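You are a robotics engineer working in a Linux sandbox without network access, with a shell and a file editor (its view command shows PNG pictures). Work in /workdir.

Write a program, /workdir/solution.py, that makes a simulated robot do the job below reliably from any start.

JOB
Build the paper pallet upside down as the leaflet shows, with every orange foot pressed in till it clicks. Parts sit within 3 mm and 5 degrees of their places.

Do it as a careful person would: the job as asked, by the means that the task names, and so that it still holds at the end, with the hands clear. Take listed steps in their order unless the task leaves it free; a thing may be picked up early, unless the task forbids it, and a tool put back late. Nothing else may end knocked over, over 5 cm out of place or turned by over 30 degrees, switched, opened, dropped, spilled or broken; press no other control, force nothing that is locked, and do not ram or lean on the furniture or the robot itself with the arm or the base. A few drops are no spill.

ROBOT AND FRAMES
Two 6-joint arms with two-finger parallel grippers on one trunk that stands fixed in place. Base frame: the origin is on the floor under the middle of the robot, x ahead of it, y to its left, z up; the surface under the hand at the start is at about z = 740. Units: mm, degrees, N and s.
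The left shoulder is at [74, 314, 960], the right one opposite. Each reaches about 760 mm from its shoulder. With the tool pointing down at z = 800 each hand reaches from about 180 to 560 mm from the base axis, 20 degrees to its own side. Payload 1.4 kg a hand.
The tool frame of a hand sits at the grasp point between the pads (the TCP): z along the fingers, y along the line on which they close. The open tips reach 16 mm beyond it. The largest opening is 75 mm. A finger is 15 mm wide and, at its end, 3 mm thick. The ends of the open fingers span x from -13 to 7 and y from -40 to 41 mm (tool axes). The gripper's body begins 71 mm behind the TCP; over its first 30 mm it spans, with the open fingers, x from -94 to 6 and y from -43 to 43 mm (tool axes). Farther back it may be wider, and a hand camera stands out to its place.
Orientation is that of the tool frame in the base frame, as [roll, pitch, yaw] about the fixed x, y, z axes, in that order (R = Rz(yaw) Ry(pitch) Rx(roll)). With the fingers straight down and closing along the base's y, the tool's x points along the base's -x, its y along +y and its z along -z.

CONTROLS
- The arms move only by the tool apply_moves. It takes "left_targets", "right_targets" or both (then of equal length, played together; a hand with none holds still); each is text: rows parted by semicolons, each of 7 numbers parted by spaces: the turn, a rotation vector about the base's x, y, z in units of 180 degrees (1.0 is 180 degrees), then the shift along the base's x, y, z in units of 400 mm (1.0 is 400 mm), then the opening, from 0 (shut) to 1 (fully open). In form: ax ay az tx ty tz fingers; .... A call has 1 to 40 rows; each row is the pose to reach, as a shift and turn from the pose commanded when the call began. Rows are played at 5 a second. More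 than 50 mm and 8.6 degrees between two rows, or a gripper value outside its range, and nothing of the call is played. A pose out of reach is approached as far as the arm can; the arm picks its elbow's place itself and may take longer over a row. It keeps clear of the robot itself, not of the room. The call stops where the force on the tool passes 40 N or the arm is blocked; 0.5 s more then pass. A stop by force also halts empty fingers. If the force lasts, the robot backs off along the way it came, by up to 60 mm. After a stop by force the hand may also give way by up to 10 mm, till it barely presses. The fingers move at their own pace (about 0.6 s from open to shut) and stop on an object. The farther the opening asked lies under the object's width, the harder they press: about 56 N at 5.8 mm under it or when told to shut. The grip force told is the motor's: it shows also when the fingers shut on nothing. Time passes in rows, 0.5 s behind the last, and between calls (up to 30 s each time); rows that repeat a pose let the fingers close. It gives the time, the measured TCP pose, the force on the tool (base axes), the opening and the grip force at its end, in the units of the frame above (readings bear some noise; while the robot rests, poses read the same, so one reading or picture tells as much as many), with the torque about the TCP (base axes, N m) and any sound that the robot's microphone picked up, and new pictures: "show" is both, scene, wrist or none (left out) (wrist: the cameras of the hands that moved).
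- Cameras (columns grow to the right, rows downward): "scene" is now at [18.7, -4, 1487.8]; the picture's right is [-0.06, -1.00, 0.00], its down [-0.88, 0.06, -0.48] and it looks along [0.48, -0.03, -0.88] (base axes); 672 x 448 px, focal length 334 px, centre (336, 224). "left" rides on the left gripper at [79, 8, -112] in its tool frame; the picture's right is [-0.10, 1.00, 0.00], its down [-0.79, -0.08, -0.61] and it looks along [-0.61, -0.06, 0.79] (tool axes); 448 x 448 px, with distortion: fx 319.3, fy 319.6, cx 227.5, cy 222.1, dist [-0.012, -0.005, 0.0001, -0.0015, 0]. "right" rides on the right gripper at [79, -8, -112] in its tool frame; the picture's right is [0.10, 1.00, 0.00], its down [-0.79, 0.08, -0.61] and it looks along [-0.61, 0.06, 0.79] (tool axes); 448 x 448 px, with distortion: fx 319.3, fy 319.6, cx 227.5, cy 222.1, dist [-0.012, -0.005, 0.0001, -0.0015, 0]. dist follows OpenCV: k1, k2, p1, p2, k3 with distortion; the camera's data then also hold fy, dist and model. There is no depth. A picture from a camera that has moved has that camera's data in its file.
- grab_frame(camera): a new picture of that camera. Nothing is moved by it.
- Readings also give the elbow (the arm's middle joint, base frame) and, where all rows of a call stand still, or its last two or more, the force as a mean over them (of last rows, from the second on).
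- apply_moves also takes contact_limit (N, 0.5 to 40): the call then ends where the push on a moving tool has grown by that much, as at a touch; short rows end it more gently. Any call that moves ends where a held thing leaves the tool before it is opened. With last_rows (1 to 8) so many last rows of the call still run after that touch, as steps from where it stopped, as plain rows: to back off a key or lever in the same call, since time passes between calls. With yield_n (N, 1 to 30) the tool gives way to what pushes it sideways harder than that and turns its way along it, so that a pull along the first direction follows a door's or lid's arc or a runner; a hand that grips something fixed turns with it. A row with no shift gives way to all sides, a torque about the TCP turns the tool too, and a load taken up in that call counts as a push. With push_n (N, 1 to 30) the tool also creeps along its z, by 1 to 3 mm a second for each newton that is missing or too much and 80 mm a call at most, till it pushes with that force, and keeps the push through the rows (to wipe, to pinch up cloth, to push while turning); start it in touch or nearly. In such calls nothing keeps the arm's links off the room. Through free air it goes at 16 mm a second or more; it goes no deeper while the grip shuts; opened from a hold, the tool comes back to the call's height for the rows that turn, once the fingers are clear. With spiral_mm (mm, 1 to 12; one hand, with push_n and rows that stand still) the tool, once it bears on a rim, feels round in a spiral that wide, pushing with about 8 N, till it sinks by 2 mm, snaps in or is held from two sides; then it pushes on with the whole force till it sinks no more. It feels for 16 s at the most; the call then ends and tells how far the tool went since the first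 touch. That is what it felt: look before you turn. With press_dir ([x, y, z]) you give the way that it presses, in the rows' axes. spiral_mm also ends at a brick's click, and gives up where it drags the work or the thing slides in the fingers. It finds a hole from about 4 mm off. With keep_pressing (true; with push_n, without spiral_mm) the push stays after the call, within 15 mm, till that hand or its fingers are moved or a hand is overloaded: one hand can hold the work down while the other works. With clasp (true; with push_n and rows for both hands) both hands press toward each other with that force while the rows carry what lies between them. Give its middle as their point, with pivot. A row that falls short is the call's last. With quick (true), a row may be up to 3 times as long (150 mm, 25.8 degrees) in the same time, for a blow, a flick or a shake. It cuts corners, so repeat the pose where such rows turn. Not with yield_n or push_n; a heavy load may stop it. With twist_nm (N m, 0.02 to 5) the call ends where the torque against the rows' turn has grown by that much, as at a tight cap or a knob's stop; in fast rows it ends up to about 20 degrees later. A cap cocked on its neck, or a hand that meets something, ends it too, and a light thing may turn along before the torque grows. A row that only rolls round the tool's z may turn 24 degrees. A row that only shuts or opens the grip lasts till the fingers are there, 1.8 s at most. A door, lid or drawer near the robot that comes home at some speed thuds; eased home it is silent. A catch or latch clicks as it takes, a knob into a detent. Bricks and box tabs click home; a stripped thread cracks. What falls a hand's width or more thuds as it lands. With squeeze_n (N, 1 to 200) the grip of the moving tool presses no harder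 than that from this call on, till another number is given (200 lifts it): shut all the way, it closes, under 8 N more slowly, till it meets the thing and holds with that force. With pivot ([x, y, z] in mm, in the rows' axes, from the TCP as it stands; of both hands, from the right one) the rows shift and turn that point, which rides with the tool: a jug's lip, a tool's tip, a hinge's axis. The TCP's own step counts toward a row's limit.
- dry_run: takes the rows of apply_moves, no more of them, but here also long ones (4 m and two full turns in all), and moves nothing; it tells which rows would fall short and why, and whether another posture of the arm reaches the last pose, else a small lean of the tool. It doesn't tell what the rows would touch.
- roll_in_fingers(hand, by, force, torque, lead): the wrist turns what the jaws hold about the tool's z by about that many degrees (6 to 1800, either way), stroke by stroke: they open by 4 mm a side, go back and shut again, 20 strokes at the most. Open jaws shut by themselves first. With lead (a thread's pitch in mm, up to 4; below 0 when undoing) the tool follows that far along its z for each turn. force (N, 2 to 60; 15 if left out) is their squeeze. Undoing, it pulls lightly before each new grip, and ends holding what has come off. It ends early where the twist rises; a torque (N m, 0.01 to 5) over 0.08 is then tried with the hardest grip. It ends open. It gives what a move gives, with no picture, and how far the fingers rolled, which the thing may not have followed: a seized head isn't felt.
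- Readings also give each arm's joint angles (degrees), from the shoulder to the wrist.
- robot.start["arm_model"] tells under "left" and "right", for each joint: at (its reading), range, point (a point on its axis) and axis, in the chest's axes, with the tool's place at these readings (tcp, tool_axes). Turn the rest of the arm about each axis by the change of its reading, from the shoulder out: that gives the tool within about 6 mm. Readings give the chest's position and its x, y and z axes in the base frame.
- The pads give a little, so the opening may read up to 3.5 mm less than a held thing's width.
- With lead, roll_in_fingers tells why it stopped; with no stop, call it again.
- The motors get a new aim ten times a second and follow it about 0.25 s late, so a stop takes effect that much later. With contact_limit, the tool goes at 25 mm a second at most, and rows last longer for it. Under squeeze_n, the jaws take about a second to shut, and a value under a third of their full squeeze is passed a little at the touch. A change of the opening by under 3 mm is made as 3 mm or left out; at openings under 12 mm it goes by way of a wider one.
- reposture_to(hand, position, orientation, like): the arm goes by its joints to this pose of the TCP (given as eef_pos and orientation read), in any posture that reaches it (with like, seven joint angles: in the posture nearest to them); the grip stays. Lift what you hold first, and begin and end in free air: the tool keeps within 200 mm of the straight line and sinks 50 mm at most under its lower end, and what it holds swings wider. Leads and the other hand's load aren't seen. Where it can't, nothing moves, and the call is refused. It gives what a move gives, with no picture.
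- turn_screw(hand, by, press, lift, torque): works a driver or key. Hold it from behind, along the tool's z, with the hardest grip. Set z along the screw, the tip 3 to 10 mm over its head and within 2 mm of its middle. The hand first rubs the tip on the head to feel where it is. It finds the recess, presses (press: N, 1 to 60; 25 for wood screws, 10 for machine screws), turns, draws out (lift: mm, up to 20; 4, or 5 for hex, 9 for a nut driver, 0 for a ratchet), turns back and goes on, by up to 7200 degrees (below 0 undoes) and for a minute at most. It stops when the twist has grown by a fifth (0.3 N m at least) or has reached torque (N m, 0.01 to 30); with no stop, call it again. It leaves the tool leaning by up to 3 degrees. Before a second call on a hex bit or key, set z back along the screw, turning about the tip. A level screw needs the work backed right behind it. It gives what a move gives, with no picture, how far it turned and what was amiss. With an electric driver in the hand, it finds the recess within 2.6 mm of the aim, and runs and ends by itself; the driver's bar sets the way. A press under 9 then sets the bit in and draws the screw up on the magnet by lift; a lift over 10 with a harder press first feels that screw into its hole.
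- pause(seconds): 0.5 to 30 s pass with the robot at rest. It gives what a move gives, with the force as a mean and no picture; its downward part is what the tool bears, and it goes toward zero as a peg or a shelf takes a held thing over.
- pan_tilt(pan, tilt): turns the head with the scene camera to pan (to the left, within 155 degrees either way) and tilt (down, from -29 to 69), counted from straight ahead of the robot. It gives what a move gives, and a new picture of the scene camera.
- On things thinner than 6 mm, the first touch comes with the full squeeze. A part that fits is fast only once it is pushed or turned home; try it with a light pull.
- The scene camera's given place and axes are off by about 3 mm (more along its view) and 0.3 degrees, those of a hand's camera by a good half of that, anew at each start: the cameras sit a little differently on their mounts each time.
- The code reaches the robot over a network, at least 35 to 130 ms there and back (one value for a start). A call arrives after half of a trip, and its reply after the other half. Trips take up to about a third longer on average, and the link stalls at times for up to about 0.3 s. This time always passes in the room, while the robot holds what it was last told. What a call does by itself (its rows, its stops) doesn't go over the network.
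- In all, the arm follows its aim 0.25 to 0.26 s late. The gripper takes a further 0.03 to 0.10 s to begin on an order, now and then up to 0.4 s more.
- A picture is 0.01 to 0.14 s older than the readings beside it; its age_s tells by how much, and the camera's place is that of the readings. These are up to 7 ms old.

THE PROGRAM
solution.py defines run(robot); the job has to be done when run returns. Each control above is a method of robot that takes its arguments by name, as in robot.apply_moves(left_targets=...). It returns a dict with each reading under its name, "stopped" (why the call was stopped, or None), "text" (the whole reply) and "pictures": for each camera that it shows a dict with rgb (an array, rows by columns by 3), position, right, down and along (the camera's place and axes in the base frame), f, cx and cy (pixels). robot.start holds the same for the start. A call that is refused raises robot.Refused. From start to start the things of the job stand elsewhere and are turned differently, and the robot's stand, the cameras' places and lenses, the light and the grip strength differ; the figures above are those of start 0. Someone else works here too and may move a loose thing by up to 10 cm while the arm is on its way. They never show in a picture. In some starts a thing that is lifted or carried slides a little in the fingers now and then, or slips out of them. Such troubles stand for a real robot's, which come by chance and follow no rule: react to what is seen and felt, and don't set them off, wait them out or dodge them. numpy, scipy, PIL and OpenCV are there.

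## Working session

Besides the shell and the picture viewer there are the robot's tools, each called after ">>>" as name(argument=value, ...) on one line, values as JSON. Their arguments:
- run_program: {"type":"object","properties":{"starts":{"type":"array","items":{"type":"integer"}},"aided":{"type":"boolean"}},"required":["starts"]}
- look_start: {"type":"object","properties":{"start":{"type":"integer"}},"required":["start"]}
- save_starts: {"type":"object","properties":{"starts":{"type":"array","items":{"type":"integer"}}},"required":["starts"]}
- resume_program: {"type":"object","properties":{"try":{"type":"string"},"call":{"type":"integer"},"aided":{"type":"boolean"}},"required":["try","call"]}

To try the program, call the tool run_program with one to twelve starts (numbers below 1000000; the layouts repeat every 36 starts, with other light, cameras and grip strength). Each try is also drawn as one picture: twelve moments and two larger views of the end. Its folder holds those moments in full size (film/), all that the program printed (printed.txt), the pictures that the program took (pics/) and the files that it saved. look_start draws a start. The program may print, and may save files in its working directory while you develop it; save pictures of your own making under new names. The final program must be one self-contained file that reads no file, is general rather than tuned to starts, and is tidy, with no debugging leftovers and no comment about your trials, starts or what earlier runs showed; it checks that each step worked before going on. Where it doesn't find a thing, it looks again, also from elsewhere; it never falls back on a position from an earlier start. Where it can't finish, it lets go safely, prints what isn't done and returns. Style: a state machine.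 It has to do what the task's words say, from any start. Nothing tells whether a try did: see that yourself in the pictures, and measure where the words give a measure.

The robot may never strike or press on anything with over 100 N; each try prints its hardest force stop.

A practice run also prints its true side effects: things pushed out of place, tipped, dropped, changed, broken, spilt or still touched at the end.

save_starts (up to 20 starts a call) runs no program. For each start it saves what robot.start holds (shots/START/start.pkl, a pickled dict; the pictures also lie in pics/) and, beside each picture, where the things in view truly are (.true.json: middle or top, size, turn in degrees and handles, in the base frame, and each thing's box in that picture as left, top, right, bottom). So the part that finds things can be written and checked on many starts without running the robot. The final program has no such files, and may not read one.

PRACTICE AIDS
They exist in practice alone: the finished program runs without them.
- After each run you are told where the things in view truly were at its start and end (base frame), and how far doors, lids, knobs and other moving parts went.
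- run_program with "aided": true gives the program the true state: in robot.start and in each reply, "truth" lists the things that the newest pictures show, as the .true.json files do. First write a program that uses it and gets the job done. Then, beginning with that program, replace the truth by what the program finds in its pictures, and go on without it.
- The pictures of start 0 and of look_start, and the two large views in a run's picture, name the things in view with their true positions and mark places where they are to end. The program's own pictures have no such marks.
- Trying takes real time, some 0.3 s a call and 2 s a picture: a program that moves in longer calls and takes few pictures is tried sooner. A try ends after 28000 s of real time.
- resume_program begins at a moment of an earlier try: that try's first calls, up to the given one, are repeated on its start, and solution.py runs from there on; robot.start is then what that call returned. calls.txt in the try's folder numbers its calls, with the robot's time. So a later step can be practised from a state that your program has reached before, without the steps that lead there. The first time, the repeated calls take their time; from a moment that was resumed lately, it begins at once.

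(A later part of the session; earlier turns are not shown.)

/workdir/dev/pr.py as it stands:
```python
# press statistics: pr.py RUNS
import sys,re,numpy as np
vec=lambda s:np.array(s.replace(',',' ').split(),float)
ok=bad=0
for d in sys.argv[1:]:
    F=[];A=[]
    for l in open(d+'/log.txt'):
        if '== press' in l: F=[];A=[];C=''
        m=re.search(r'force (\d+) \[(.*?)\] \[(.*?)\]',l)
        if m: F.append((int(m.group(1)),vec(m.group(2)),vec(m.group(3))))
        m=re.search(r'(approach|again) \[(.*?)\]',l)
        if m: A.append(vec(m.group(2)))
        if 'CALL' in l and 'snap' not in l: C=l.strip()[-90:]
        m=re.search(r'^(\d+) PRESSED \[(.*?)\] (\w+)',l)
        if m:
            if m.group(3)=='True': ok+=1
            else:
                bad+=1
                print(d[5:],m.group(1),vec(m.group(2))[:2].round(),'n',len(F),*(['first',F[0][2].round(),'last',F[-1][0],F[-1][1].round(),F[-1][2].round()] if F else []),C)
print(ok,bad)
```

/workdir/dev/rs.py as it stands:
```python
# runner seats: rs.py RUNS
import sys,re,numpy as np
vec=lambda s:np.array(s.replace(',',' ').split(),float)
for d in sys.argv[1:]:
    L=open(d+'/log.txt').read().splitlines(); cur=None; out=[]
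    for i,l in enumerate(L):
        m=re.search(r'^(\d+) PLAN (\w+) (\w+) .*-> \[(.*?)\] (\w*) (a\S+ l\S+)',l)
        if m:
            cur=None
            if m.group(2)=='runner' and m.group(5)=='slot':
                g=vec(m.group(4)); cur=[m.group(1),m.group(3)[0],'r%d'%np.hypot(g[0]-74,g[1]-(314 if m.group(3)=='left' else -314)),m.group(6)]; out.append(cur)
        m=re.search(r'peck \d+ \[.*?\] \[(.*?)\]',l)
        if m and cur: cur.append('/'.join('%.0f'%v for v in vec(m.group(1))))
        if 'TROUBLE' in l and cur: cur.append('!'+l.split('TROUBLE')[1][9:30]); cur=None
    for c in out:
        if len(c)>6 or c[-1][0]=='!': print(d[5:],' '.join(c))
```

>>> run_program(starts=[219,220,221,222,223,224,225,226,227,228,229,230], aided=true)

```text
start 219: the program ran to its end; ended at 885 s after 477 calls; force stops 0; side effects: none; picture: runs/052_start219/film.png
truly, at the start (base frame, mm): pallet deck middle [443.0, 127.0, 750.0], turned -94.0 degrees; pallet core middle [315.0, 396.0, 770.0], turned 161.0 degrees; pallet core middle [318.0, 526.0, 770.0], turned -128.0 degrees; pallet core middle [526.0, 554.0, 770.0], turned 146.0 degrees; pallet core middle [408.0, 672.0, 770.0], turned 113.0 degrees; pallet core middle [570.0, 676.0, 770.0], turned -161.0 degrees; pallet core middle [428.0, 434.0, 770.0], turned 5.0 degrees; pallet runner middle [467.0, -142.0, 748.0], turned -90.0 degrees; pallet runner middle [508.0, -239.0, 748.0], turned -89.0 degrees; pallet runner middle [583.0, -360.0, 748.0], turned 84.0 degrees; pallet foot middle [537.0, 396.0, 761.0], turned 10.0 degrees; pallet foot middle [536.0, 468.0, 781.0], turned -90.0 degrees; pallet foot middle [701.0, 404.0, 761.0], turned -94.0 degrees; pallet foot middle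 [402.0, 548.0, 761.0], turned 149.0 degrees; pallet foot middle [681.0, 558.0, 761.0], turned 42.0 degrees; pallet foot middle [608.0, 474.0, 781.0], turned -110.0 degrees
truly, at the end (base frame, mm): pallet deck middle [443.0, 127.0, 750.0], turned -94.0 degrees; pallet core middle [345.0, 296.0, 780.0], turned 139.0 degrees; pallet core middle [565.0, 280.0, 780.0], turned 65.0 degrees; pallet core middle [542.0, -40.0, 780.0], turned 130.0 degrees; pallet core middle [323.0, -24.0, 780.0], turned -65.0 degrees; pallet runner middle [456.0, 288.0, 812.0], turned -94.0 degrees; pallet runner middle [432.0, -32.0, 812.0], turned -95.0 degrees; pallet runner middle [444.0, 128.0, 812.0], turned 86.0 degrees; pallet foot middle [564.0, 279.0, 791.0], turned 129.0 degrees; pallet foot middle [334.0, 135.0, 791.0], turned -139.0 degrees; pallet foot middle [542.0, -40.0, 791.0], turned 156.0 degrees; pallet foot middle [553.0, 120.0, 791.0], turned 114.0 degrees; pallet foot middle [345.0, 295.0, 791.0], turned 167.0 degrees; pallet foot middle [322.0, -24.0, 791.0], turned -177.0 degrees
The pallet is built, and all six feet clicked.
calls 477 robot s 884.8 real s 658 cpu 36

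start 220: the program ran to its end; ended at 1129 s after 589 calls; force stops 0; side effects: none; picture: runs/052_start220/film.png
truly, at the start (base frame, mm): pallet deck middle [490.0, -21.0, 750.0], turned -87.0 degrees; pallet core middle [317.0, 262.0, 770.0], turned 2.0 degrees; pallet core middle [521.0, 419.0, 770.0], turned 166.0 degrees; pallet core middle [372.0, 466.0, 770.0], turned -87.0 degrees; pallet core middle [412.0, 246.0, 770.0], turned -101.0 degrees; pallet core middle [698.0, 474.0, 770.0], turned 58.0 degrees; pallet core middle [623.0, 441.0, 770.0], turned -175.0 degrees; pallet runner middle [523.0, -280.0, 748.0], turned -89.0 degrees; pallet runner middle [488.0, -405.0, 748.0], turned 97.0 degrees; pallet foot middle [500.0, 330.0, 761.0], turned 70.0 degrees; pallet foot middle [385.0, 364.0, 761.0], turned 51.0 degrees; pallet foot middle [686.0, 262.0, 761.0], turned -56.0 degrees; pallet foot middle [553.0, 240.0, 761.0], turned 2.0 degrees; pallet foot middle [666.0, 158.0, 761.0], turned 178.0 degrees; pallet foot middle [485.0, 501.0, 761.0], turned -162.0 degrees
truly, at the end (base frame, mm): pallet deck middle [491.0, -21.0, 750.0], turned -87.0 degrees; pallet core middle [373.0, 135.0, 780.0], turned -19.0 degrees; pallet core middle [389.0, -185.0, 780.0], turned 44.0 degrees; pallet core middle [381.0, -26.0, 780.0], turned -160.0 degrees; pallet core middle [609.0, -175.0, 780.0], turned -71.0 degrees; pallet runner middle [499.0, -180.0, 812.0], turned -87.0 degrees; pallet runner middle [492.0, -20.0, 812.0], turned 93.0 degrees; pallet runner middle [483.0, 139.0, 812.0], turned -87.0 degrees; pallet foot middle [389.0, -186.0, 791.0], turned 121.0 degrees; pallet foot middle [381.0, -26.0, 791.0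], turned -136.0 degrees; pallet foot middle [593.0, 145.0, 791.0], turned -162.0 degrees; pallet foot middle [373.0, 134.0, 791.0], turned 102.0 degrees; pallet foot middle [600.0, -15.0, 791.0], turned -109.0 degrees; pallet foot middle [608.0, -175.0, 791.0], turned 111.0 degrees
The pallet is built, and all six feet clicked.
calls 589 robot s 1129.2 real s 830 cpu 51

start 221: the program ran to its end; ended at 1113 s after 574 calls; force stops 0; side effects: none; picture: runs/052_start221/film.png
truly, at the start (base frame, mm): pallet deck middle [363.0, -90.0, 750.0], turned -88.0 degrees; pallet core middle [309.0, 296.0, 770.0], turned -168.0 degrees; pallet core middle [211.0, 273.0, 770.0], turned -22.0 degrees; pallet core middle [481.0, 168.0, 770.0], turned 169.0 degrees; pallet core middle [237.0, 203.0, 770.0], turned 94.0 degrees; pallet core middle [383.0, 201.0, 770.0], turned -2.0 degrees; pallet core middle [243.0, 352.0, 770.0], turned 85.0 degrees; pallet runner middle [401.0, -346.0, 748.0], turned -87.0 degrees; pallet runner middle [382.0, -449.0, 748.0], turned -88.0 degrees; pallet foot middle [571.0, 43.0, 761.0], turned -172.0 degrees; pallet foot middle [544.0, 313.0, 761.0], turned -8.0 degrees; pallet foot middle [444.0, 302.0, 761.0], turned 59.0 degrees; pallet foot middle [546.0, 208.0, 761.0], turned 159.0 degrees; pallet foot middle [359.0, 467.0, 761.0], turned 103.0 degrees; pallet foot middle [487.0, 417.0, 761.0], turned -20.0 degrees
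truly, at the end (base frame, mm): pallet deck middle [363.0, -90.0, 750.0], turned -88.0 degrees; pallet core middle [249.0, 67.0, 780.0], turned 177.0 degrees; pallet core middle [258.0, -253.0, 780.0], turned -58.0 degrees; pallet core middle [468.0, 74.0, 780.0], turned 145.0 degrees; pallet core middle [253.0, -93.0, 780.0], turned -48.0 degrees; pallet core middle [474.0, -86.0, 780.0], turned -46.0 degrees; pallet runner middle [368.0, -250.0, 812.0], turned -88.0 degrees; pallet runner middle [359.0, 71.0, 812.0], turned -88.0 degrees; pallet runner middle [364.0, -90.0, 812.0], turned 92.0 degrees; pallet foot middle [478.0, -246.0, 791.0], turned 134.0 degrees; pallet foot middle [468.0, 74.0, 791.0], turned 151.0 degrees; pallet foot middle [253.0, -93.0, 791.0], turned 62.0 degrees; pallet foot middle [248.0, 67.0, 791.0], turned 146.0 degrees; pallet foot middle [258.0, -253.0, 791.0], turned 19.0 degrees; pallet foot middle [473.0, -86.0, 791.0], turned 174.0 degrees
Trouble: a runner does not go in
Trouble: a foot does not sit in its place
The pallet is built, and all six feet clicked.
calls 574 robot s 1112.5 real s 868 cpu 58

start 222: the program ran to its end; ended at 986 s after 525 calls; force stops 0; side effects: none; picture: runs/052_start222/film.png
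truly, at the start (base frame, mm): pallet deck middle [395.0, -41.0, 750.0], turned -88.0 degrees; pallet core middle [275.0, 246.0, 770.0], turned -22.0 degrees; pallet core middle [332.0, 405.0, 770.0], turned -172.0 degrees; pallet core middle [342.0, 514.0, 770.0], turned 121.0 degrees; pallet core middle [594.0, 46.0, 770.0], turned 95.0 degrees; pallet core middle [446.0, 451.0, 770.0], turned -96.0 degrees; pallet core middle [542.0, 434.0, 770.0], turned 37.0 degrees; pallet runner middle [413.0, -300.0, 748.0], turned -89.0 degrees; pallet runner middle [450.0, -422.0, 748.0], turned -90.0 degrees; pallet runner middle [384.0, -558.0, 748.0], turned 102.0 degrees; pallet foot middle [369.0, 208.0, 761.0], turned -103.0 degrees; pallet foot middle [508.0, 307.0, 761.0], turned -144.0 degrees; pallet foot middle [411.0, 313.0, 761.0], turned -89.0 degrees; pallet foot middle [256.0, 364.0, 761.0], turned 21.0 degrees; pallet foot middle [604.0, 260.0, 761.0], turned 134.0 degrees; pallet foot middle [638.0, 387.0, 761.0], turned -58.0 degrees
truly, at the end (base frame, mm): pallet deck middle [395.0, -41.0, 750.0], turned -88.0 degrees; pallet core middle [278.0, 114.0, 780.0], turned 84.0 degrees; pallet core middle [285.0, -45.0, 780.0], turned 108.0 degrees; pallet core middle [498.0, 124.0, 780.0], turned 62.0 degrees; pallet core middle [292.0, -205.0, 780.0], turned -178.0 degrees; pallet runner middle [402.0, -200.0, 812.0], turned -87.0 degrees; pallet runner middle [389.0, 119.0, 812.0], turned -87.0 degrees; pallet runner middle [394.0, -40.0, 812.0], turned 93.0 degrees; pallet foot middle [505.0, -36.0, 791.0], turned -145.0 degrees; pallet foot middle [285.0, -45.0, 791.0], turned 35.0 degrees; pallet foot middle [278.0, 115.0, 791.0], turned -86.0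 degrees; pallet foot middle [498.0, 124.0, 791.0], turned 170.0 degrees; pallet foot middle [292.0, -205.0, 791.0], turned 151.0 degrees; pallet foot middle [512.0, -196.0, 791.0], turned 169.0 degrees
Trouble: the left arm stopped: stopped in row 5 (left hand): the held thing left the tool; the commanded pose is now the measured one
The pallet is built, and all six feet clicked.
calls 525 robot s 986.0 real s 749 cpu 43

start 223: the program ran to its end; ended at 983 s after 534 calls; force stops 0; side effects: none; picture: runs/052_start223/film.png
truly, at the start (base frame, mm): pallet deck middle [434.0, -90.0, 750.0], turned -88.0 degrees; pallet core middle [310.0, 292.0, 770.0], turned -27.0 degrees; pallet core middle [389.0, 330.0, 770.0], turned -112.0 degrees; pallet core middle [326.0, 440.0, 770.0], turned -24.0 degrees; pallet core middle [444.0, 156.0, 770.0], turned 97.0 degrees; pallet core middle [434.0, 254.0, 770.0], turned -80.0 degrees; pallet core middle [326.0, 162.0, 770.0], turned -158.0 degrees; pallet runner middle [471.0, -347.0, 748.0], turned -87.0 degrees; pallet runner middle [502.0, -434.0, 748.0], turned -89.0 degrees; pallet runner middle [449.0, -536.0, 748.0], turned -94.0 degrees; pallet foot middle [648.0, 198.0, 761.0], turned -85.0 degrees; pallet foot middle [530.0, 280.0, 781.0], turned -98.0 degrees; pallet foot middle [438.0, 441.0, 761.0], turned -126.0 degrees; pallet foot middle [559.0, 196.0, 761.0], turned 45.0 degrees; pallet foot middle [536.0, 399.0, 761.0], turned -82.0 degrees; pallet foot middle [660.0, 421.0, 761.0], turned 115.0 degrees
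truly, at the end (base frame, mm): pallet deck middle [434.0, -89.0, 750.0], turned -88.0 degrees; pallet core middle [320.0, 69.0, 780.0], turned -6.0 degrees; pallet core middle [325.0, -91.0, 780.0], turned -138.0 degrees; pallet core middle [328.0, -251.0, 780.0], turned -174.0 degrees; pallet core middle [540.0, 74.0, 780.0], turned -133.0 degrees; pallet runner middle [438.0, -248.0, 812.0], turned -88.0 degrees; pallet runner middle [430.0, 72.0, 812.0], turned -89.0 degrees; pallet runner middle [435.0, -88.0, 812.0], turned -88.0 degrees; pallet foot middle [325.0, -92.0, 791.0], turned 138.0 degrees; pallet foot middle [320.0, 68.0, 791.0], turned -123.0 degrees; pallet foot middle [549.0, -246.0, 791.0], turned 21.0 degrees; pallet foot middle [329.0, -252.0, 791.0], turned -150.0 degrees; pallet foot middle [540.0, 74.0, 791.0], turned 177.0 degrees; pallet foot middle [544.0, -86.0, 791.0], turned 87.0 degrees
Trouble: the right arm stopped: stopped in row 6 (right hand): the held thing left the tool; the commanded pose is now the measured one
Trouble: the right arm stopped: stopped in row 7 (right hand): the held thing left the tool; the commanded pose is now the measured one
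Trouble: the left arm stopped: stopped in row 7 (left hand): the held thing left the tool; the commanded pose is now the measured one
The pallet is built, and all six feet clicked.
calls 534 robot s 983.4 real s 714 cpu 41

start 224: the program ran to its end; ended at 1378 s after 672 calls; force stops 0; side effects: none; picture: runs/052_start224/film.png
truly, at the start (base frame, mm): pallet deck middle [525.0, -30.0, 750.0], turned -90.0 degrees; pallet core middle [336.0, 51.0, 770.0], turned -86.0 degrees; pallet core middle [375.0, 307.0, 770.0], turned 69.0 degrees; pallet core middle [420.0, 474.0, 770.0], turned 155.0 degrees; pallet core middle [704.0, 220.0, 770.0], turned -68.0 degrees; pallet core middle [352.0, 464.0, 770.0], turned -177.0 degrees; pallet core middle [486.0, 234.0, 770.0], turned -28.0 degrees; pallet runner middle [485.0, -293.0, 748.0], turned -93.0 degrees; pallet runner middle [535.0, -388.0, 748.0], turned -85.0 degrees; pallet foot middle [463.0, 391.0, 761.0], turned 101.0 degrees; pallet foot middle [569.0, 370.0, 761.0], turned 26.0 degrees; pallet foot middle [572.0, 238.0, 761.0], turned 136.0 degrees; pallet foot middle [731.0, 102.0, 761.0], turned 179.0 degrees; pallet foot middle [707.0, 313.0, 761.0], turned -20.0 degrees; pallet foot middle [721.0, 434.0, 761.0], turned 65.0 degrees
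truly, at the end (base frame, mm): pallet deck middle [483.0, -35.0, 750.0], turned -89.0 degrees; pallet core middle [376.0, -196.0, 780.0], turned 59.0 degrees; pallet core middle [371.0, 124.0, 780.0], turned 51.0 degrees; pallet core middle [596.0, -193.0, 780.0], turned -166.0 degrees; pallet core middle [373.0, -36.0, 780.0], turned 127.0 degrees; pallet runner middle [484.0, -35.0, 812.0], turned -89.0 degrees; pallet runner middle [481.0, 125.0, 812.0], turned -89.0 degrees; pallet runner middle [486.0, -194.0, 812.0], turned 91.0 degrees; pallet foot middle [373.0, -36.0, 791.0], turned 157.0 degrees; pallet foot middle [376.0, -196.0, 791.0], turned 44.0 degrees; pallet foot middle [371.0, 124.0, 791.0], turned 135.0 degrees; pallet foot middle [593.0, -33.0, 791.0], turned 70.0 degrees; pallet foot middle [591.0, 127.0, 791.0], turned 70.0 degrees; pallet foot middle [596.0, -193.0, 791.0], turned 59.0 degrees
Trouble: the left arm stopped: stopped in row 6 (left hand): the held thing left the tool; the commanded pose is now the measured one
The pallet is built, and all six feet clicked.
calls 672 robot s 1378.1 real s 937 cpu 91

start 225: the program ran to its end; ended at 909 s after 482 calls; force stops 0; side effects: none; picture: runs/052_start225/film.png
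truly, at the start (base frame, mm): pallet deck middle [375.0, -30.0, 750.0], turned -90.0 degrees; pallet core middle [273.0, 387.0, 770.0], turned -78.0 degrees; pallet core middle [203.0, 464.0, 770.0], turned -5.0 degrees; pallet core middle [590.0, 475.0, 770.0], turned -36.0 degrees; pallet core middle [210.0, 252.0, 770.0], turned 171.0 degrees; pallet core middle [421.0, 329.0, 770.0], turned -117.0 degrees; pallet core middle [586.0, 216.0, 770.0], turned 74.0 degrees; pallet runner middle [391.0, -289.0, 748.0], turned -86.0 degrees; pallet runner middle [371.0, -388.0, 748.0], turned -91.0 degrees; pallet runner middle [397.0, -535.0, 748.0], turned -120.0 degrees; pallet foot middle [293.0, 520.0, 761.0], turned -2.0 degrees; pallet foot middle [363.0, 439.0, 761.0], turned 118.0 degrees; pallet foot middle [328.0, 285.0, 761.0], turned -6.0 degrees; pallet foot middle [461.0, 223.0, 761.0], turned -123.0 degrees; pallet foot middle [654.0, 364.0, 761.0], turned 11.0 degrees; pallet foot middle [530.0, 364.0, 761.0], turned 65.0 degrees
truly, at the end (base frame, mm): pallet deck middle [375.0, -30.0, 750.0], turned -90.0 degrees; pallet core middle [486.0, -30.0, 780.0], turned -90.0 degrees; pallet runner middle [374.0, -190.0, 812.0], turned -90.0 degrees; pallet runner middle [376.0, -30.0, 812.0], turned -90.0 degrees; pallet runner middle [376.0, 130.0, 812.0], turned -90.0 degrees; pallet foot middle [265.0, -190.0, 791.0], turned 112.0 degrees; pallet foot middle [485.0, -190.0, 791.0], turned -17.0 degrees; pallet foot middle [485.0, -30.0, 791.0], turned 42.0 degrees; pallet foot middle [265.0, 130.0, 791.0], turned 122.0 degrees; pallet foot middle [485.0, 130.0, 791.0], turned -138.0 degrees; pallet foot middle [265.0, -30.0, 791.0], turned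 38.0 degrees
The pallet is built, and all six feet clicked.
calls 482 robot s 908.6 real s 660 cpu 37

start 226: the program ran to its end; ended at 936 s after 497 calls; force stops 0; side effects: none; picture: runs/052_start226/film.png
truly, at the start (base frame, mm): pallet deck middle [504.0, 17.0, 750.0], turned -90.0 degrees; pallet core middle [577.0, 345.0, 770.0], turned -130.0 degrees; pallet core middle [303.0, 178.0, 770.0], turned -177.0 degrees; pallet core middle [349.0, 444.0, 770.0], turned -23.0 degrees; pallet core middle [362.0, 356.0, 770.0], turned 12.0 degrees; pallet core middle [784.0, 305.0, 770.0], turned -1.0 degrees; pallet core middle [351.0, 539.0, 770.0], turned 95.0 degrees; pallet runner middle [475.0, -241.0, 748.0], turned -86.0 degrees; pallet runner middle [517.0, -341.0, 748.0], turned -91.0 degrees; pallet foot middle [565.0, 432.0, 761.0], turned 123.0 degrees; pallet foot middle [438.0, 489.0, 761.0], turned -124.0 degrees; pallet foot middle [723.0, 503.0, 761.0], turned 44.0 degrees; pallet foot middle [638.0, 279.0, 761.0], turned 70.0 degrees; pallet foot middle [546.0, 561.0, 761.0], turned 126.0 degrees; pallet foot middle [465.0, 325.0, 761.0], turned -178.0 degrees
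truly, at the end (base frame, mm): pallet deck middle [477.0, 35.0, 750.0], turned -93.0 degrees; pallet core middle [587.0, 30.0, 780.0], turned -127.0 degrees; pallet core middle [579.0, -131.0, 780.0], turned -27.0 degrees; pallet runner middle [486.0, 194.0, 812.0], turned -93.0 degrees; pallet runner middle [477.0, 36.0, 812.0], turned -93.0 degrees; pallet runner middle [469.0, -124.0, 812.0], turned -94.0 degrees; pallet foot middle [578.0, -131.0, 791.0], turned 127.0 degrees; pallet foot middle [596.0, 189.0, 791.0], turned 143.0 degrees; pallet foot middle [587.0, 29.0, 791.0], turned 121.0 degrees; pallet foot middle [367.0, 41.0, 791.0], turned -97.0 degrees; pallet foot middle [376.0, 201.0, 791.0], turned -162.0 degrees; pallet foot middle [358.0, -119.0, 791.0], turned 128.0 degrees
The pallet is built, and all six feet clicked.
calls 497 robot s 935.4 real s 695 cpu 40

start 227: the program ran to its end; ended at 869 s after 462 calls; force stops 0; side effects: none; picture: runs/052_start227/film.png
truly, at the start (base frame, mm): pallet deck middle [408.0, -40.0, 750.0], turned -88.0 degrees; pallet core middle [331.0, 403.0, 770.0], turned -96.0 degrees; pallet core middle [495.0, 264.0, 770.0], turned 115.0 degrees; pallet core middle [302.0, 474.0, 770.0], turned 49.0 degrees; pallet core middle [348.0, 213.0, 770.0], turned -41.0 degrees; pallet core middle [261.0, 367.0, 770.0], turned -125.0 degrees; pallet core middle [275.0, 280.0, 770.0], turned -91.0 degrees; pallet runner middle [431.0, -299.0, 748.0], turned -88.0 degrees; pallet runner middle [418.0, -384.0, 748.0], turned -90.0 degrees; pallet runner middle [391.0, -541.0, 748.0], turned 116.0 degrees; pallet foot middle [376.0, 294.0, 761.0], turned -170.0 degrees; pallet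 foot middle [548.0, 484.0, 761.0], turned 38.0 degrees; pallet foot middle [427.0, 432.0, 761.0], turned -107.0 degrees; pallet foot middle [580.0, 243.0, 761.0], turned -9.0 degrees; pallet foot middle [563.0, 373.0, 761.0], turned 46.0 degrees; pallet foot middle [641.0, 385.0, 761.0], turned -116.0 degrees
truly, at the end (base frame, mm): pallet deck middle [408.0, -40.0, 750.0], turned -88.0 degrees; pallet core middle [304.0, -203.0, 780.0], turned 137.0 degrees; pallet core middle [512.0, 123.0, 780.0], turned 97.0 degrees; pallet core middle [298.0, -43.0, 780.0], turned 153.0 degrees; pallet core middle [293.0, 117.0, 780.0], turned -63.0 degrees; pallet runner middle [413.0, -199.0, 812.0], turned -88.0 degrees; pallet runner middle [408.0, -40.0, 812.0], turned -88.0 degrees; pallet runner middle [403.0, 120.0, 812.0], turned 92.0 degrees; pallet foot middle [512.0, 124.0, 791.0], turned 142.0 degrees; pallet foot middle [293.0, 116.0, 791.0], turned 70.0 degrees; pallet foot middle [518.0, -36.0, 791.0], turned 153.0 degrees; pallet foot middle [298.0, -44.0, 791.0], turned 119.0 degrees; pallet foot middle [304.0, -203.0, 791.0], turned 151.0 degrees; pallet foot middle [524.0, -196.0, 791.0], turned 168.0 degrees
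Trouble: the right arm stopped: stopped in row 6 (right hand): the held thing left the tool; the commanded pose is now the measured one
The pallet is built, and all six feet clicked.
calls 462 robot s 869.2 real s 621 cpu 31

start 228: the program ran to its end; ended at 1066 s after 572 calls; force stops 0; side effects: none; picture: runs/052_start228/film.png
truly, at the start (base frame, mm): pallet deck middle [409.0, 78.0, 750.0], turned -90.0 degrees; pallet core middle [485.0, 414.0, 770.0], turned 100.0 degrees; pallet core middle [232.0, 334.0, 770.0], turned 64.0 degrees; pallet core middle [289.0, 552.0, 770.0], turned 10.0 degrees; pallet core middle [412.0, 403.0, 770.0], turned -151.0 degrees; pallet core middle [460.0, 620.0, 770.0], turned -62.0 degrees; pallet core middle [370.0, 548.0, 770.0], turned 54.0 degrees; pallet runner middle [467.0, -198.0, 748.0], turned -89.0 degrees; pallet runner middle [450.0, -292.0, 748.0], turned -92.0 degrees; pallet runner middle [547.0, -383.0, 748.0], turned 89.0 degrees; pallet foot middle [622.0, 92.0, 761.0], turned -132.0 degrees; pallet foot middle [602.0, 374.0, 761.0], turned 136.0 degrees; pallet foot middle [457.0, 332.0, 761.0], turned 76.0 degrees; pallet foot middle [675.0, 467.0, 761.0], turned -88.0 degrees; pallet foot middle [312.0, 461.0, 761.0], turned -10.0 degrees; pallet foot middle [483.0, 504.0, 761.0], turned 133.0 degrees
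truly, at the end (base frame, mm): pallet deck middle [409.0, 78.0, 750.0], turned -90.0 degrees; pallet core middle [520.0, 78.0, 780.0], turned -129.0 degrees; pallet core middle [520.0, -82.0, 780.0], turned -34.0 degrees; pallet runner middle [409.0, 238.0, 812.0], turned -90.0 degrees; pallet runner middle [410.0, 78.0, 812.0], turned -90.0 degrees; pallet runner middle [409.0, -82.0, 812.0], turned 90.0 degrees; pallet foot middle [299.0, 238.0, 791.0], turned 107.0 degrees; pallet foot middle [519.0, 238.0, 791.0], turned 150.0 degrees; pallet foot middle [299.0, 78.0, 791.0], turned 123.0 degrees; pallet foot middle [519.0, -82.0, 791.0], turned 117.0 degrees; pallet foot middle [299.0, -82.0, 791.0], turned 98.0 degrees; pallet foot middle [519.0, 78.0, 791.0], turned 132.0 degrees
Trouble: a core does not go in
The pallet is built, and all six feet clicked.
calls 572 robot s 1066.2 real s 774 cpu 56

start 229: the program ran to its end; ended at 1238 s after 639 calls; force stops 0; side effects: none; picture: runs/052_start229/film.png
truly, at the start (base frame, mm): pallet deck middle [475.0, -30.0, 750.0], turned -90.0 degrees; pallet core middle [397.0, 411.0, 770.0], turned -84.0 degrees; pallet core middle [755.0, 394.0, 770.0], turned -30.0 degrees; pallet core middle [282.0, 151.0, 770.0], turned -4.0 degrees; pallet core middle [343.0, 221.0, 770.0], turned 71.0 degrees; pallet core middle [396.0, 322.0, 770.0], turned -137.0 degrees; pallet runner middle [493.0, -299.0, 748.0], turned -90.0 degrees; pallet runner middle [457.0, -401.0, 748.0], turned -89.0 degrees; pallet runner middle [513.0, -487.0, 748.0], turned 88.0 degrees; pallet foot middle [499.0, 225.0, 761.0], turned -38.0 degrees; pallet foot middle [511.0, 411.0, 761.0], turned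 55.0 degrees; pallet foot middle [467.0, 473.0, 761.0], turned -111.0 degrees; pallet foot middle [691.0, 218.0, 761.0], turned -8.0 degrees; pallet foot middle [671.0, 308.0, 761.0], turned 102.0 degrees; pallet foot middle [550.0, 345.0, 761.0], turned 68.0 degrees
truly, at the end (base frame, mm): pallet deck middle [475.0, -30.0, 750.0], turned -90.0 degrees; pallet core middle [585.0, -29.0, 780.0], turned -136.0 degrees; pallet runner middle [475.0, -30.0, 812.0], turned -90.0 degrees; pallet runner middle [475.0, -190.0, 812.0], turned -90.0 degrees; pallet runner middle [476.0, 130.0, 812.0], turned 90.0 degrees; pallet foot middle [585.0, -30.0, 791.0], turned 14.0 degrees; pallet foot middle [365.0, 130.0, 791.0], turned 136.0 degrees; pallet foot middle [365.0, -190.0, 791.0], turned 83.0 degrees; pallet foot middle [585.0, 130.0, 791.0], turned 69.0 degrees; pallet foot middle [585.0, -190.0, 791.0], turned 50.0 degrees; pallet foot middle [365.0, -30.0, 791.0], turned 95.0 degrees
Trouble: a runner is gone from before the fingers
Trouble: a foot lies otherwise than planned
The pallet is built, and all six feet clicked.
calls 639 robot s 1237.9 real s 885 cpu 79

start 230: the program ran to its end; ended at 1015 s after 514 calls; force stops 0; side effects: none; picture: runs/052_start230/film.png
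truly, at the start (base frame, mm): pallet deck middle [475.0, -80.0, 750.0], turned -90.0 degrees; pallet core middle [270.0, 61.0, 770.0], turned -72.0 degrees; pallet core middle [443.0, 335.0, 770.0], turned -83.0 degrees; pallet core middle [298.0, 368.0, 770.0], turned 91.0 degrees; pallet core middle [468.0, 184.0, 770.0], turned 170.0 degrees; pallet core middle [369.0, 329.0, 770.0], turned 19.0 degrees; pallet core middle [545.0, 236.0, 770.0], turned -91.0 degrees; pallet runner middle [451.0, -353.0, 748.0], turned -90.0 degrees; pallet runner middle [558.0, -588.0, 748.0], turned -60.0 degrees; pallet runner middle [561.0, -443.0, 748.0], turned 91.0 degrees; pallet foot middle [361.0, 195.0, 761.0], turned -115.0 degrees; pallet foot middle [484.0, 479.0, 761.0], turned -106.0 degrees; pallet foot middle [530.0, 319.0, 761.0], turned 133.0 degrees; pallet foot middle [670.0, 200.0, 761.0], turned -118.0 degrees; pallet foot middle [682.0, 297.0, 761.0], turned 15.0 degrees; pallet foot middle [761.0, 372.0, 761.0], turned -10.0 degrees
truly, at the end (base frame, mm): pallet deck middle [476.0, -80.0, 750.0], turned -90.0 degrees; pallet core middle [366.0, -239.0, 780.0], turned -144.0 degrees; pallet core middle [366.0, -79.0, 780.0], turned -140.0 degrees; pallet core middle [586.0, -239.0, 780.0], turned -150.0 degrees; pallet core middle [586.0, -79.0, 780.0], turned -155.0 degrees; pallet runner middle [476.0, -79.0, 812.0], turned -90.0 degrees; pallet runner middle [477.0, -240.0, 812.0], turned -90.0 degrees; pallet runner middle [476.0, 81.0, 812.0], turned 90.0 degrees; pallet foot middle [366.0, -80.0, 791.0], turned 145.0 degrees; pallet foot middle [365.0, 80.0, 791.0], turned 108.0 degrees; pallet foot middle [585.0, 81.0, 791.0], turned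 146.0 degrees; pallet foot middle [586.0, -79.0, 791.0], turned 169.0 degrees; pallet foot middle [366.0, -240.0, 791.0], turned -172.0 degrees; pallet foot middle [586.0, -239.0, 791.0], turned -108.0 degrees
The pallet is built, and all six feet clicked.
calls 514 robot s 1015.1 real s 737 cpu 51
```

```bash
cd /workdir; python dev/rs.py runs/052_* 2>&1 | tail -8 | cut -c1-200; python dev/pr.py runs/052_* 2>&1 | tail -8 | cut -c1-200; grep -h "foot match" runs/052_*/log.txt | awk '{print $4}' | sort -n | awk '{a[NR]=$1} END{print a[1],a[2],a[3],a[int(NR/4)],a[int(NR/2)],NR}'; cat src/a_geom.py src/c_parts.py
```

```text
052_start221 169 r r361 a-60 l0 -1/4 -1/4 3/2 3/-3 6/4 5/-2 5/3 ! does not go in
052_start223 138 r r527 a-45 l-18 !t arm stopped: stoppe
052_start223 148 r r527 a-45 l-18 !t arm stopped: stoppe
052_start227 143 r r546 a-45 l-18 !t arm stopped: stoppe
052_start229 212 r r421 a-45 l-18 ! is gone from before 
72 0
0.6948356807511737 0.726851851851852 0.7982062780269058 0.918918918918919 0.9459459459459459 72
import itertools
import math
from contextlib import suppress

import cv2
import numpy as np
from scipy.spatial.transform import Rotation

UP = np.array([0.0, 0.0, 1.0])


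# ---------------------------------------------------------------- geometry
# Poses are 4 x 4 matrices; lengths are in mm and angles in degrees.

def unit(v):
    v = np.asarray(v, float)
    return v / np.maximum(np.linalg.norm(v, axis=-1, keepdims=True), 1e-9)


def rot_x(a):
    c, s = math.cos(math.radians(a)), math.sin(math.radians(a))
    return np.array([[1.0, 0, 0], [0, c, -s], [0, s, c]])


def rot_y(a):
    c, s = math.cos(math.radians(a)), math.sin(math.radians(a))
    return np.array([[c, 0, s], [0, 1.0, 0], [-s, 0, c]])


def rot_z(a):
    c, s = math.cos(math.radians(a)), math.sin(math.radians(a))
    return np.array([[c, -s, 0], [s, c, 0], [0, 0, 1.0]])


def rot(vector):
    return cv2.Rodrigues(np.radians(np.asarray(vector, float)))[0]


def turn_of(matrix):
    return Rotation.from_matrix(matrix[:3, :3]).as_rotvec(degrees=True)


def pose(place=(0, 0, 0), turn=None):
    out = np.eye(4)
    out[:3, 3] = place
    if turn is not None:
        out[:3, :3] = turn
    return out


def inverse(T):
    return pose(-T[:3, :3].T @ T[:3, 3], T[:3, :3].T)


def carry(T, points):
    return np.asarray(points, float) @ T[:3, :3].T + T[:3, 3]


def shifted(T, by):
    out = np.array(T)
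    out[..., :3, 3] += by
    return out


def raised(T, by):
    return shifted(T, by * UP)


def nudged(T, twist):
    """T shifted and turned about its origin, both in the outer frame's axes."""
    return pose(T[:3, 3] + twist[:3], rot(twist[3:]) @ T[:3, :3])


def twist_between(start, end):
    return np.r_[end[:3, 3] - start[:3, 3], turn_of(end[:3, :3] @ start[:3, :3].T)]


def angle_between(a, b):
    return math.degrees(math.acos(min(1.0, max(-1.0, float(unit(a) @ unit(b))))))


def heading(v):
    return math.degrees(math.atan2(v[1], v[0]))


def swing(a, b):
    """The least turn that takes direction a to direction b."""
    return rot(unit(np.cross(a, b)) * angle_between(a, b))


# -------------------------------------------------------------- kinematics

SIDES = {"left": 1, "right": -1}
JOINT_LOW = np.array([-148.0, -88, 2, -88, 2, -118])
JOINT_HIGH = np.array([173.0, 118, 175, 88, 178, 118])
SHOULDER_OUT, UPPER_ARM, FOREARM, WRIST = 20.0, 264.0, np.array([-60.0, 0, 245]), 73.75
TCP_FROM_WRIST = np.array([44.0, 0, 166.57])
FOREARM_LENGTH = float(np.linalg.norm(FOREARM))
FOREARM_BEND = math.degrees(math.atan2(-FOREARM[0], FOREARM[2]))
LONGEST_REACH = UPPER_ARM + FOREARM_LENGTH - 1.8


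def arm_base(side):
    return np.array([60.0, 300.0 * SIDES[side], 960.0])


def arm_chain(side, q):
    """The tool's pose and the places of shoulder, elbow and both wrist joints."""
    sign = SIDES[side]
    plane = rot_z(-sign * q[0])
    shoulder = arm_base(side) + plane[:, 0] * SHOULDER_OUT
    elbow = shoulder + plane @ rot_y(q[1])[:, 2] * UPPER_ARM
    pitch = elbow + plane @ rot_y(q[1] + q[2]) @ FOREARM
    turn = plane @ rot_y(q[1] + q[2] + q[3])
    wrist = pitch + turn[:, 2] * WRIST
    turn = turn @ rot_x(-sign * (q[4] - 90)) @ rot_z(-sign * q[5])
    return pose(wrist + turn @ TCP_FROM_WRIST, turn), np.array([shoulder, elbow, pitch, wrist])


def forward(side, q):
    return arm_chain(side, q)[0]


def arm_plane(side, T):
    """For tool poses: the arm's azimuth, the wrist's pitch, and how far out and up the forearm's end lies."""
    R = T[..., :3, :3]
    wrist = T[..., :3, 3] - R @ TCP_FROM_WRIST - arm_base(side)
    azimuth = np.arctan2(wrist[..., 1], wrist[..., 0])
    pitch = np.arctan2(R[..., 0, 2] * np.cos(azimuth) + R[..., 1, 2] * np.sin(azimuth), R[..., 2, 2]) % (2 * np.pi)
    out = np.hypot(wrist[..., 0], wrist[..., 1]) - SHOULDER_OUT - WRIST * np.sin(pitch)
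    return azimuth, pitch, out, wrist[..., 2] - WRIST * np.cos(pitch)


def backward(side, T):
    """Joint angles, elbow up, for a tool pose or a stack of them; beyond reach the arm falls short."""
    sign = SIDES[side]
    azimuth, pitch, out, up = arm_plane(side, T)
    across = T[..., 1, :3] * np.cos(azimuth)[..., None] - T[..., 0, :3] * np.sin(azimuth)[..., None]
    span = np.clip(np.hypot(out, up), 50, LONGEST_REACH)
    elbow = np.arccos((span ** 2 - UPPER_ARM ** 2 - FOREARM_LENGTH ** 2) / (2 * UPPER_ARM * FOREARM_LENGTH))
    shoulder = np.arctan2(out, up) - np.arctan2(FOREARM_LENGTH * np.sin(elbow), UPPER_ARM + FOREARM_LENGTH * np.cos(elbow))
    elbow = elbow + math.radians(FOREARM_BEND)
    return np.degrees(np.stack([-sign * azimuth, shoulder, elbow, pitch - shoulder - elbow,
                                np.pi / 2 + sign * np.arcsin(np.clip(across[..., 2], -1, 1)),
                                -sign * np.arctan2(across[..., 0], across[..., 1])], axis=-1))


def joint_room(q):
    """Degrees left to the nearest joint stop."""
    return np.minimum(q - JOINT_LOW, JOINT_HIGH - q).min(axis=-1)


# ------------------------------------------------------------------- parts
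# Each part's frame lies in its middle. Solids are (half sizes, centre height, round).

TABLE = 740.0
CORE_RADIUS, CORE_BORE, CORE_HALF = 22.0, 18.0, 30.0
SHAFT_RADIUS, FLANGE_RADIUS, FOOT_HALF, FLANGE_UNDER = 16.8, 24.0, 41.0, 29.0
DECK_HALF, RUNNER_HALF = np.array([200.0, 150, 10]), np.array([150.0, 29, 8])
COLUMNS, HOLE_OUT = (-160.0, 0.0, 160.0), 110.0
HOLES = [(x, y) for x in COLUMNS for y in (-HOLE_OUT, HOLE_OUT)]
RECESS_DEPTH, RECESS_RADIUS, DISC_RADIUS = 10.0, 23.3, 16.3
RUNNER_HOLE, CHAMFER, RUNNER_BORE_DEPTH = 18.2, 1.2, 6.0

# For each kind, the ways it can rest: the tilt of its axis and the height of its middle.
RESTS = {"deck": [(0, DECK_HALF[2])], "runner": [(0, RUNNER_HALF[2])], "core": [(0, CORE_HALF), (90, CORE_RADIUS)],
         "foot": [(0, FOOT_HALF), (84.1, 21.0), (180, FOOT_HALF)]}

SOLIDS = {
    "deck": [(DECK_HALF, 0.0, False)],
    "runner": [(RUNNER_HALF, 0.0, False)],
    "core": [(np.array([CORE_RADIUS, CORE_RADIUS, CORE_HALF]), 0.0, True)],
    "foot": [(np.array([SHAFT_RADIUS, SHAFT_RADIUS, 35.0]), -6.0, True),
             (np.array([FLANGE_RADIUS, FLANGE_RADIUS, 6.0]), 35.0, True)],
}

# Kinds of edge, by what tells their inner side from their outer side, and the pixels by which blur shifts each.
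WARM, BRIGHT, DISC, ORANGE, GLOSS, PALE, TUBE, BORE = EDGE_KINDS = range(8)
BLEED = np.array([0.2, -0.2, 0.0, 0.0, 0.1, 0.3, 0.0, -0.2])


def circle(centre, radius, count, kind, inward=False):
    angle = (np.arange(count) + 0.5) * 2 * np.pi / count
    out = np.c_[np.cos(angle), np.sin(angle), np.zeros(count)]
    return np.c_[centre + radius * out, np.cross(UP, out), -out if inward else out, np.full(count, kind)]


def segment(start, end, outward, spacing, kind):
    start, end = np.asarray(start, float), np.asarray(end, float)
    count = max(2, int(np.linalg.norm(end - start) / spacing))
    along = (np.arange(count)[:, None] + 0.5) / count
    return np.c_[start + (end - start) * along, np.tile(np.r_[unit(end - start), unit(outward), kind], (count, 1))]


def rays_hit(solids, eye, points, grow=0.0, beyond=np.inf):
    """Which rays from the eye meet the solids, no farther than so much beyond their point."""
    way = points - eye
    reach = 1 + beyond / np.linalg.norm(way, axis=1)
    way = np.where(np.abs(way) < 1e-6, 1e-6, way)
    hit = np.zeros(len(points), bool)
    for half, height, is_round in solids:
        origin = eye - [0, 0, height]
        a, b = (-half - grow - origin) / way, (half + grow - origin) / way
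        near, far = np.minimum(a, b).max(axis=1), np.maximum(a, b).min(axis=1)
        if is_round:
            square = (way[:, :2] ** 2).sum(axis=1)
            middle = -(way[:, :2] @ origin[:2]) / square
            room = middle ** 2 - (origin[:2] @ origin[:2] - (half[0] + grow) ** 2) / square
            span = np.sqrt(np.maximum(room, 0))
            near, far = np.maximum(near, middle - span), np.minimum(far, middle + span)
        hit |= (near < far) & (far > 0) & (near < reach)
    return hit


class Part:
    """A thing on the table: its kind, its pose and the solids that it fills."""

    def __init__(self, kind, at, solids=None):
        self.kind, self.at = kind, at
        self.solids = solids or SOLIDS[kind]
        self.failures, self.seen_from, self.margin = 0, None, 0.0

    @property
    def place(self):
        return self.at[:3, 3]

    @property
    def axis(self):
        return self.at[:3, 2]

    def distance(self, points):
        """Signed distance of points from the part's surface."""
        local = (points - self.place) @ self.at[:3, :3]
        best = np.inf
        for half, height, is_round in self.solids:
            gap = np.abs(local - [0, 0, height]) - half
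            if is_round:
                gap = np.stack([np.hypot(local[..., 0], local[..., 1]) - half[0], gap[..., 2]], axis=-1)
            best = np.minimum(best, np.linalg.norm(np.maximum(gap, 0), axis=-1) + np.minimum(gap.max(axis=-1), 0))
        return best

    def hulls(self):
        """For each solid, points whose convex hull it is."""
        out = []
        for half, height, is_round in self.solids:
            ring = circle(0, 1, 16, 0)[:, :2] if is_round else np.array([[1, 1], [1, -1], [-1, 1], [-1, -1]])
            points = np.array([(x, y, z) for x, y in ring for z in (-1, 1)]) * half + height * UP
            out.append(carry(self.at, points))
        return out

    def gap_to(self, other):
        """The least distance of either's corners from the other's surface."""
        return min(first.distance(hull).min() for first, second in ((self, other), (other, self)) for hull in second.hulls())

    @property
    def bottom(self):
        return min(hull[:, 2].min() for hull in self.hulls())

    def at_rest(self, floor):
        """The pose in which the part comes to rest when it is let go on a level surface."""
        lean = angle_between(self.axis, UP)
        lean = min(lean, 180 - lean) if self.kind == "core" else lean
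        tilt, height = min(RESTS[self.kind], key=lambda rest: abs(rest[0] - lean))
        way = self.axis if 0 < tilt < 180 else self.at[:3, 0]
        return pose(np.r_[self.place[:2], floor + height], rot_z(heading(way)) @ rot_y(tilt))

    def propped(self):
        """The poses, higher or with one end higher, that look much alike from where the part was first seen."""
        if self.seen_from is None:
            return []
        half = self.at[:3, 0] * RUNNER_HALF[0] if self.kind == "runner" else self.axis * FOOT_HALF
        ends = [[end + (self.seen_from - end) * up / (self.seen_from - end)[2] for up in range(-20, 61, 20)]
                for end in (self.place - half, self.place + half)]
        return [pose((a + b) / 2, swing(half, b - a) @ self.at[:3, :3]) for a in ends[0] for b in ends[1]
                if abs(np.linalg.norm(b - a) / np.linalg.norm(2 * half) - 1) < 0.15]

    def bounds(self):
        """The lowest and the highest corner of a box round the part."""
        half = np.max([half + abs(height) * UP for half, height, _ in self.solids], axis=0)
        reach = np.abs(self.at[:3, :3]) @ half
        return self.place - reach, self.place + reach

    def hides(self, eye, points, grow, beyond):
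        back = inverse(self.at)
        return rays_hit(self.solids, carry(back, eye), carry(back, points), grow, beyond)

    def edges(self, eye):
        """Points, directions, outward normals and kinds of the edges seen from the eye."""
        local_eye = carry(inverse(self.at), eye)
        rows = getattr(self, "_%s_edges" % self.kind)(local_eye)
        turn = self.at[:3, :3].T
        points, along = carry(self.at, rows[:, :3]), rows[:, 3:6] @ turn
        normal = unit(np.cross(points - eye, along))
        normal *= np.where((normal * (rows[:, 6:9] @ turn)).sum(axis=1) < 0, -1, 1)[:, None]
        return points, along, normal, rows[:, 9].astype(int)

    @staticmethod
    def _board_edges(half, eye, spacing, free_kind):
        rows = []
        for out in np.array([[1.0, 0, 0], [-1, 0, 0], [0, 1, 0], [0, -1, 0]]):
            middle, run = (out + UP) * half, np.cross(UP, out) * (half - 3)
            wall_seen = (eye - middle) @ out > 0.1 * abs(eye[2])
            rows.append(segment(middle - run, middle + run, out, spacing, BRIGHT if wall_seen else free_kind))
        return rows

    def _deck_edges(self, eye):
        rows = self._board_edges(DECK_HALF, eye, 10, WARM)
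        for hole in [np.array([x, y, DECK_HALF[2]]) for x, y in HOLES]:
            disc = circle(hole - RECESS_DEPTH * UP, DISC_RADIUS, 24, DISC, inward=True)
            at_mouth = disc[:, :3] + (eye - disc[:, :3]) * RECESS_DEPTH / (eye[2] - disc[0, 2])
            rows.append(disc[np.linalg.norm(at_mouth - hole, axis=1) < RECESS_RADIUS - 1.5])
            if np.linalg.norm(eye - hole) < 260:
                rows.append(circle(hole, RECESS_RADIUS, 24, BRIGHT, inward=True))
        return np.vstack(rows)

    def _runner_edges(self, eye):
        rows = self._board_edges(RUNNER_HALF, eye, 6, PALE)
        for x in (-HOLE_OUT, HOLE_OUT):
            rows.append(circle(np.array([x, 0, RUNNER_HALF[2] - CHAMFER / 2]), RUNNER_HOLE + CHAMFER / 2, 24, PALE, inward=True))
        return np.vstack(rows)

    def _outline(self, eye, rims, tubes, kind):
        """The outline of a round part with these rims (height, radius) and walls (from, to, radius)."""
        rows = [circle(height * UP, radius, 32, kind) for height, radius in rims]
        away = max(np.hypot(eye[0], eye[1]), 1e-6)
        for low, high, radius in tubes:
            if away > radius + 1:
                for sense in (-1, 1):
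                    out = rot_z(heading(eye) + sense * math.degrees(math.acos(radius / away)))[:, 0]
                    rows.append(segment(radius * out + low * UP, radius * out + high * UP, out, 4, kind))
        rows = np.vstack(rows)
        normal = unit(np.cross(rows[:, :3] - eye, rows[:, 3:6]))
        normal *= np.sign((normal * (rows[:, :3] - np.clip(rows[:, 2:3], -25, 35) * UP)).sum(axis=1))[:, None]
        rows[:, 6:9] = normal
        return rows[~rays_hit(self.solids, eye, rows[:, :3] + 1.4 * normal)]

    def _core_edges(self, eye):
        rows = [self._outline(eye, [(-CORE_HALF, CORE_RADIUS), (CORE_HALF, CORE_RADIUS)],
                              [(-CORE_HALF, CORE_HALF, CORE_RADIUS)], TUBE)]
        if abs(eye[2]) - CORE_HALF > 0.3 * np.hypot(eye[0], eye[1]):
            rows.append(circle(np.sign(eye[2]) * (CORE_HALF - 0.7) * UP, CORE_BORE, 28, BORE, inward=True))
        return np.vstack(rows)

    def _foot_edges(self, eye):
        rims = [(-FOOT_HALF, SHAFT_RADIUS - 1.5), (FLANGE_UNDER, FLANGE_RADIUS), (FOOT_HALF - 1, FLANGE_RADIUS - 0.3)]
        tubes = [(-FOOT_HALF + 4, FLANGE_UNDER, SHAFT_RADIUS), (FLANGE_UNDER, FOOT_HALF - 1, FLANGE_RADIUS)]
        rows = self._outline(eye, rims, tubes, ORANGE)
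        if eye[2] > FOOT_HALF:
            rows[rows[:, 2] == FOOT_HALF - 1, 9] = GLOSS
        return rows
```

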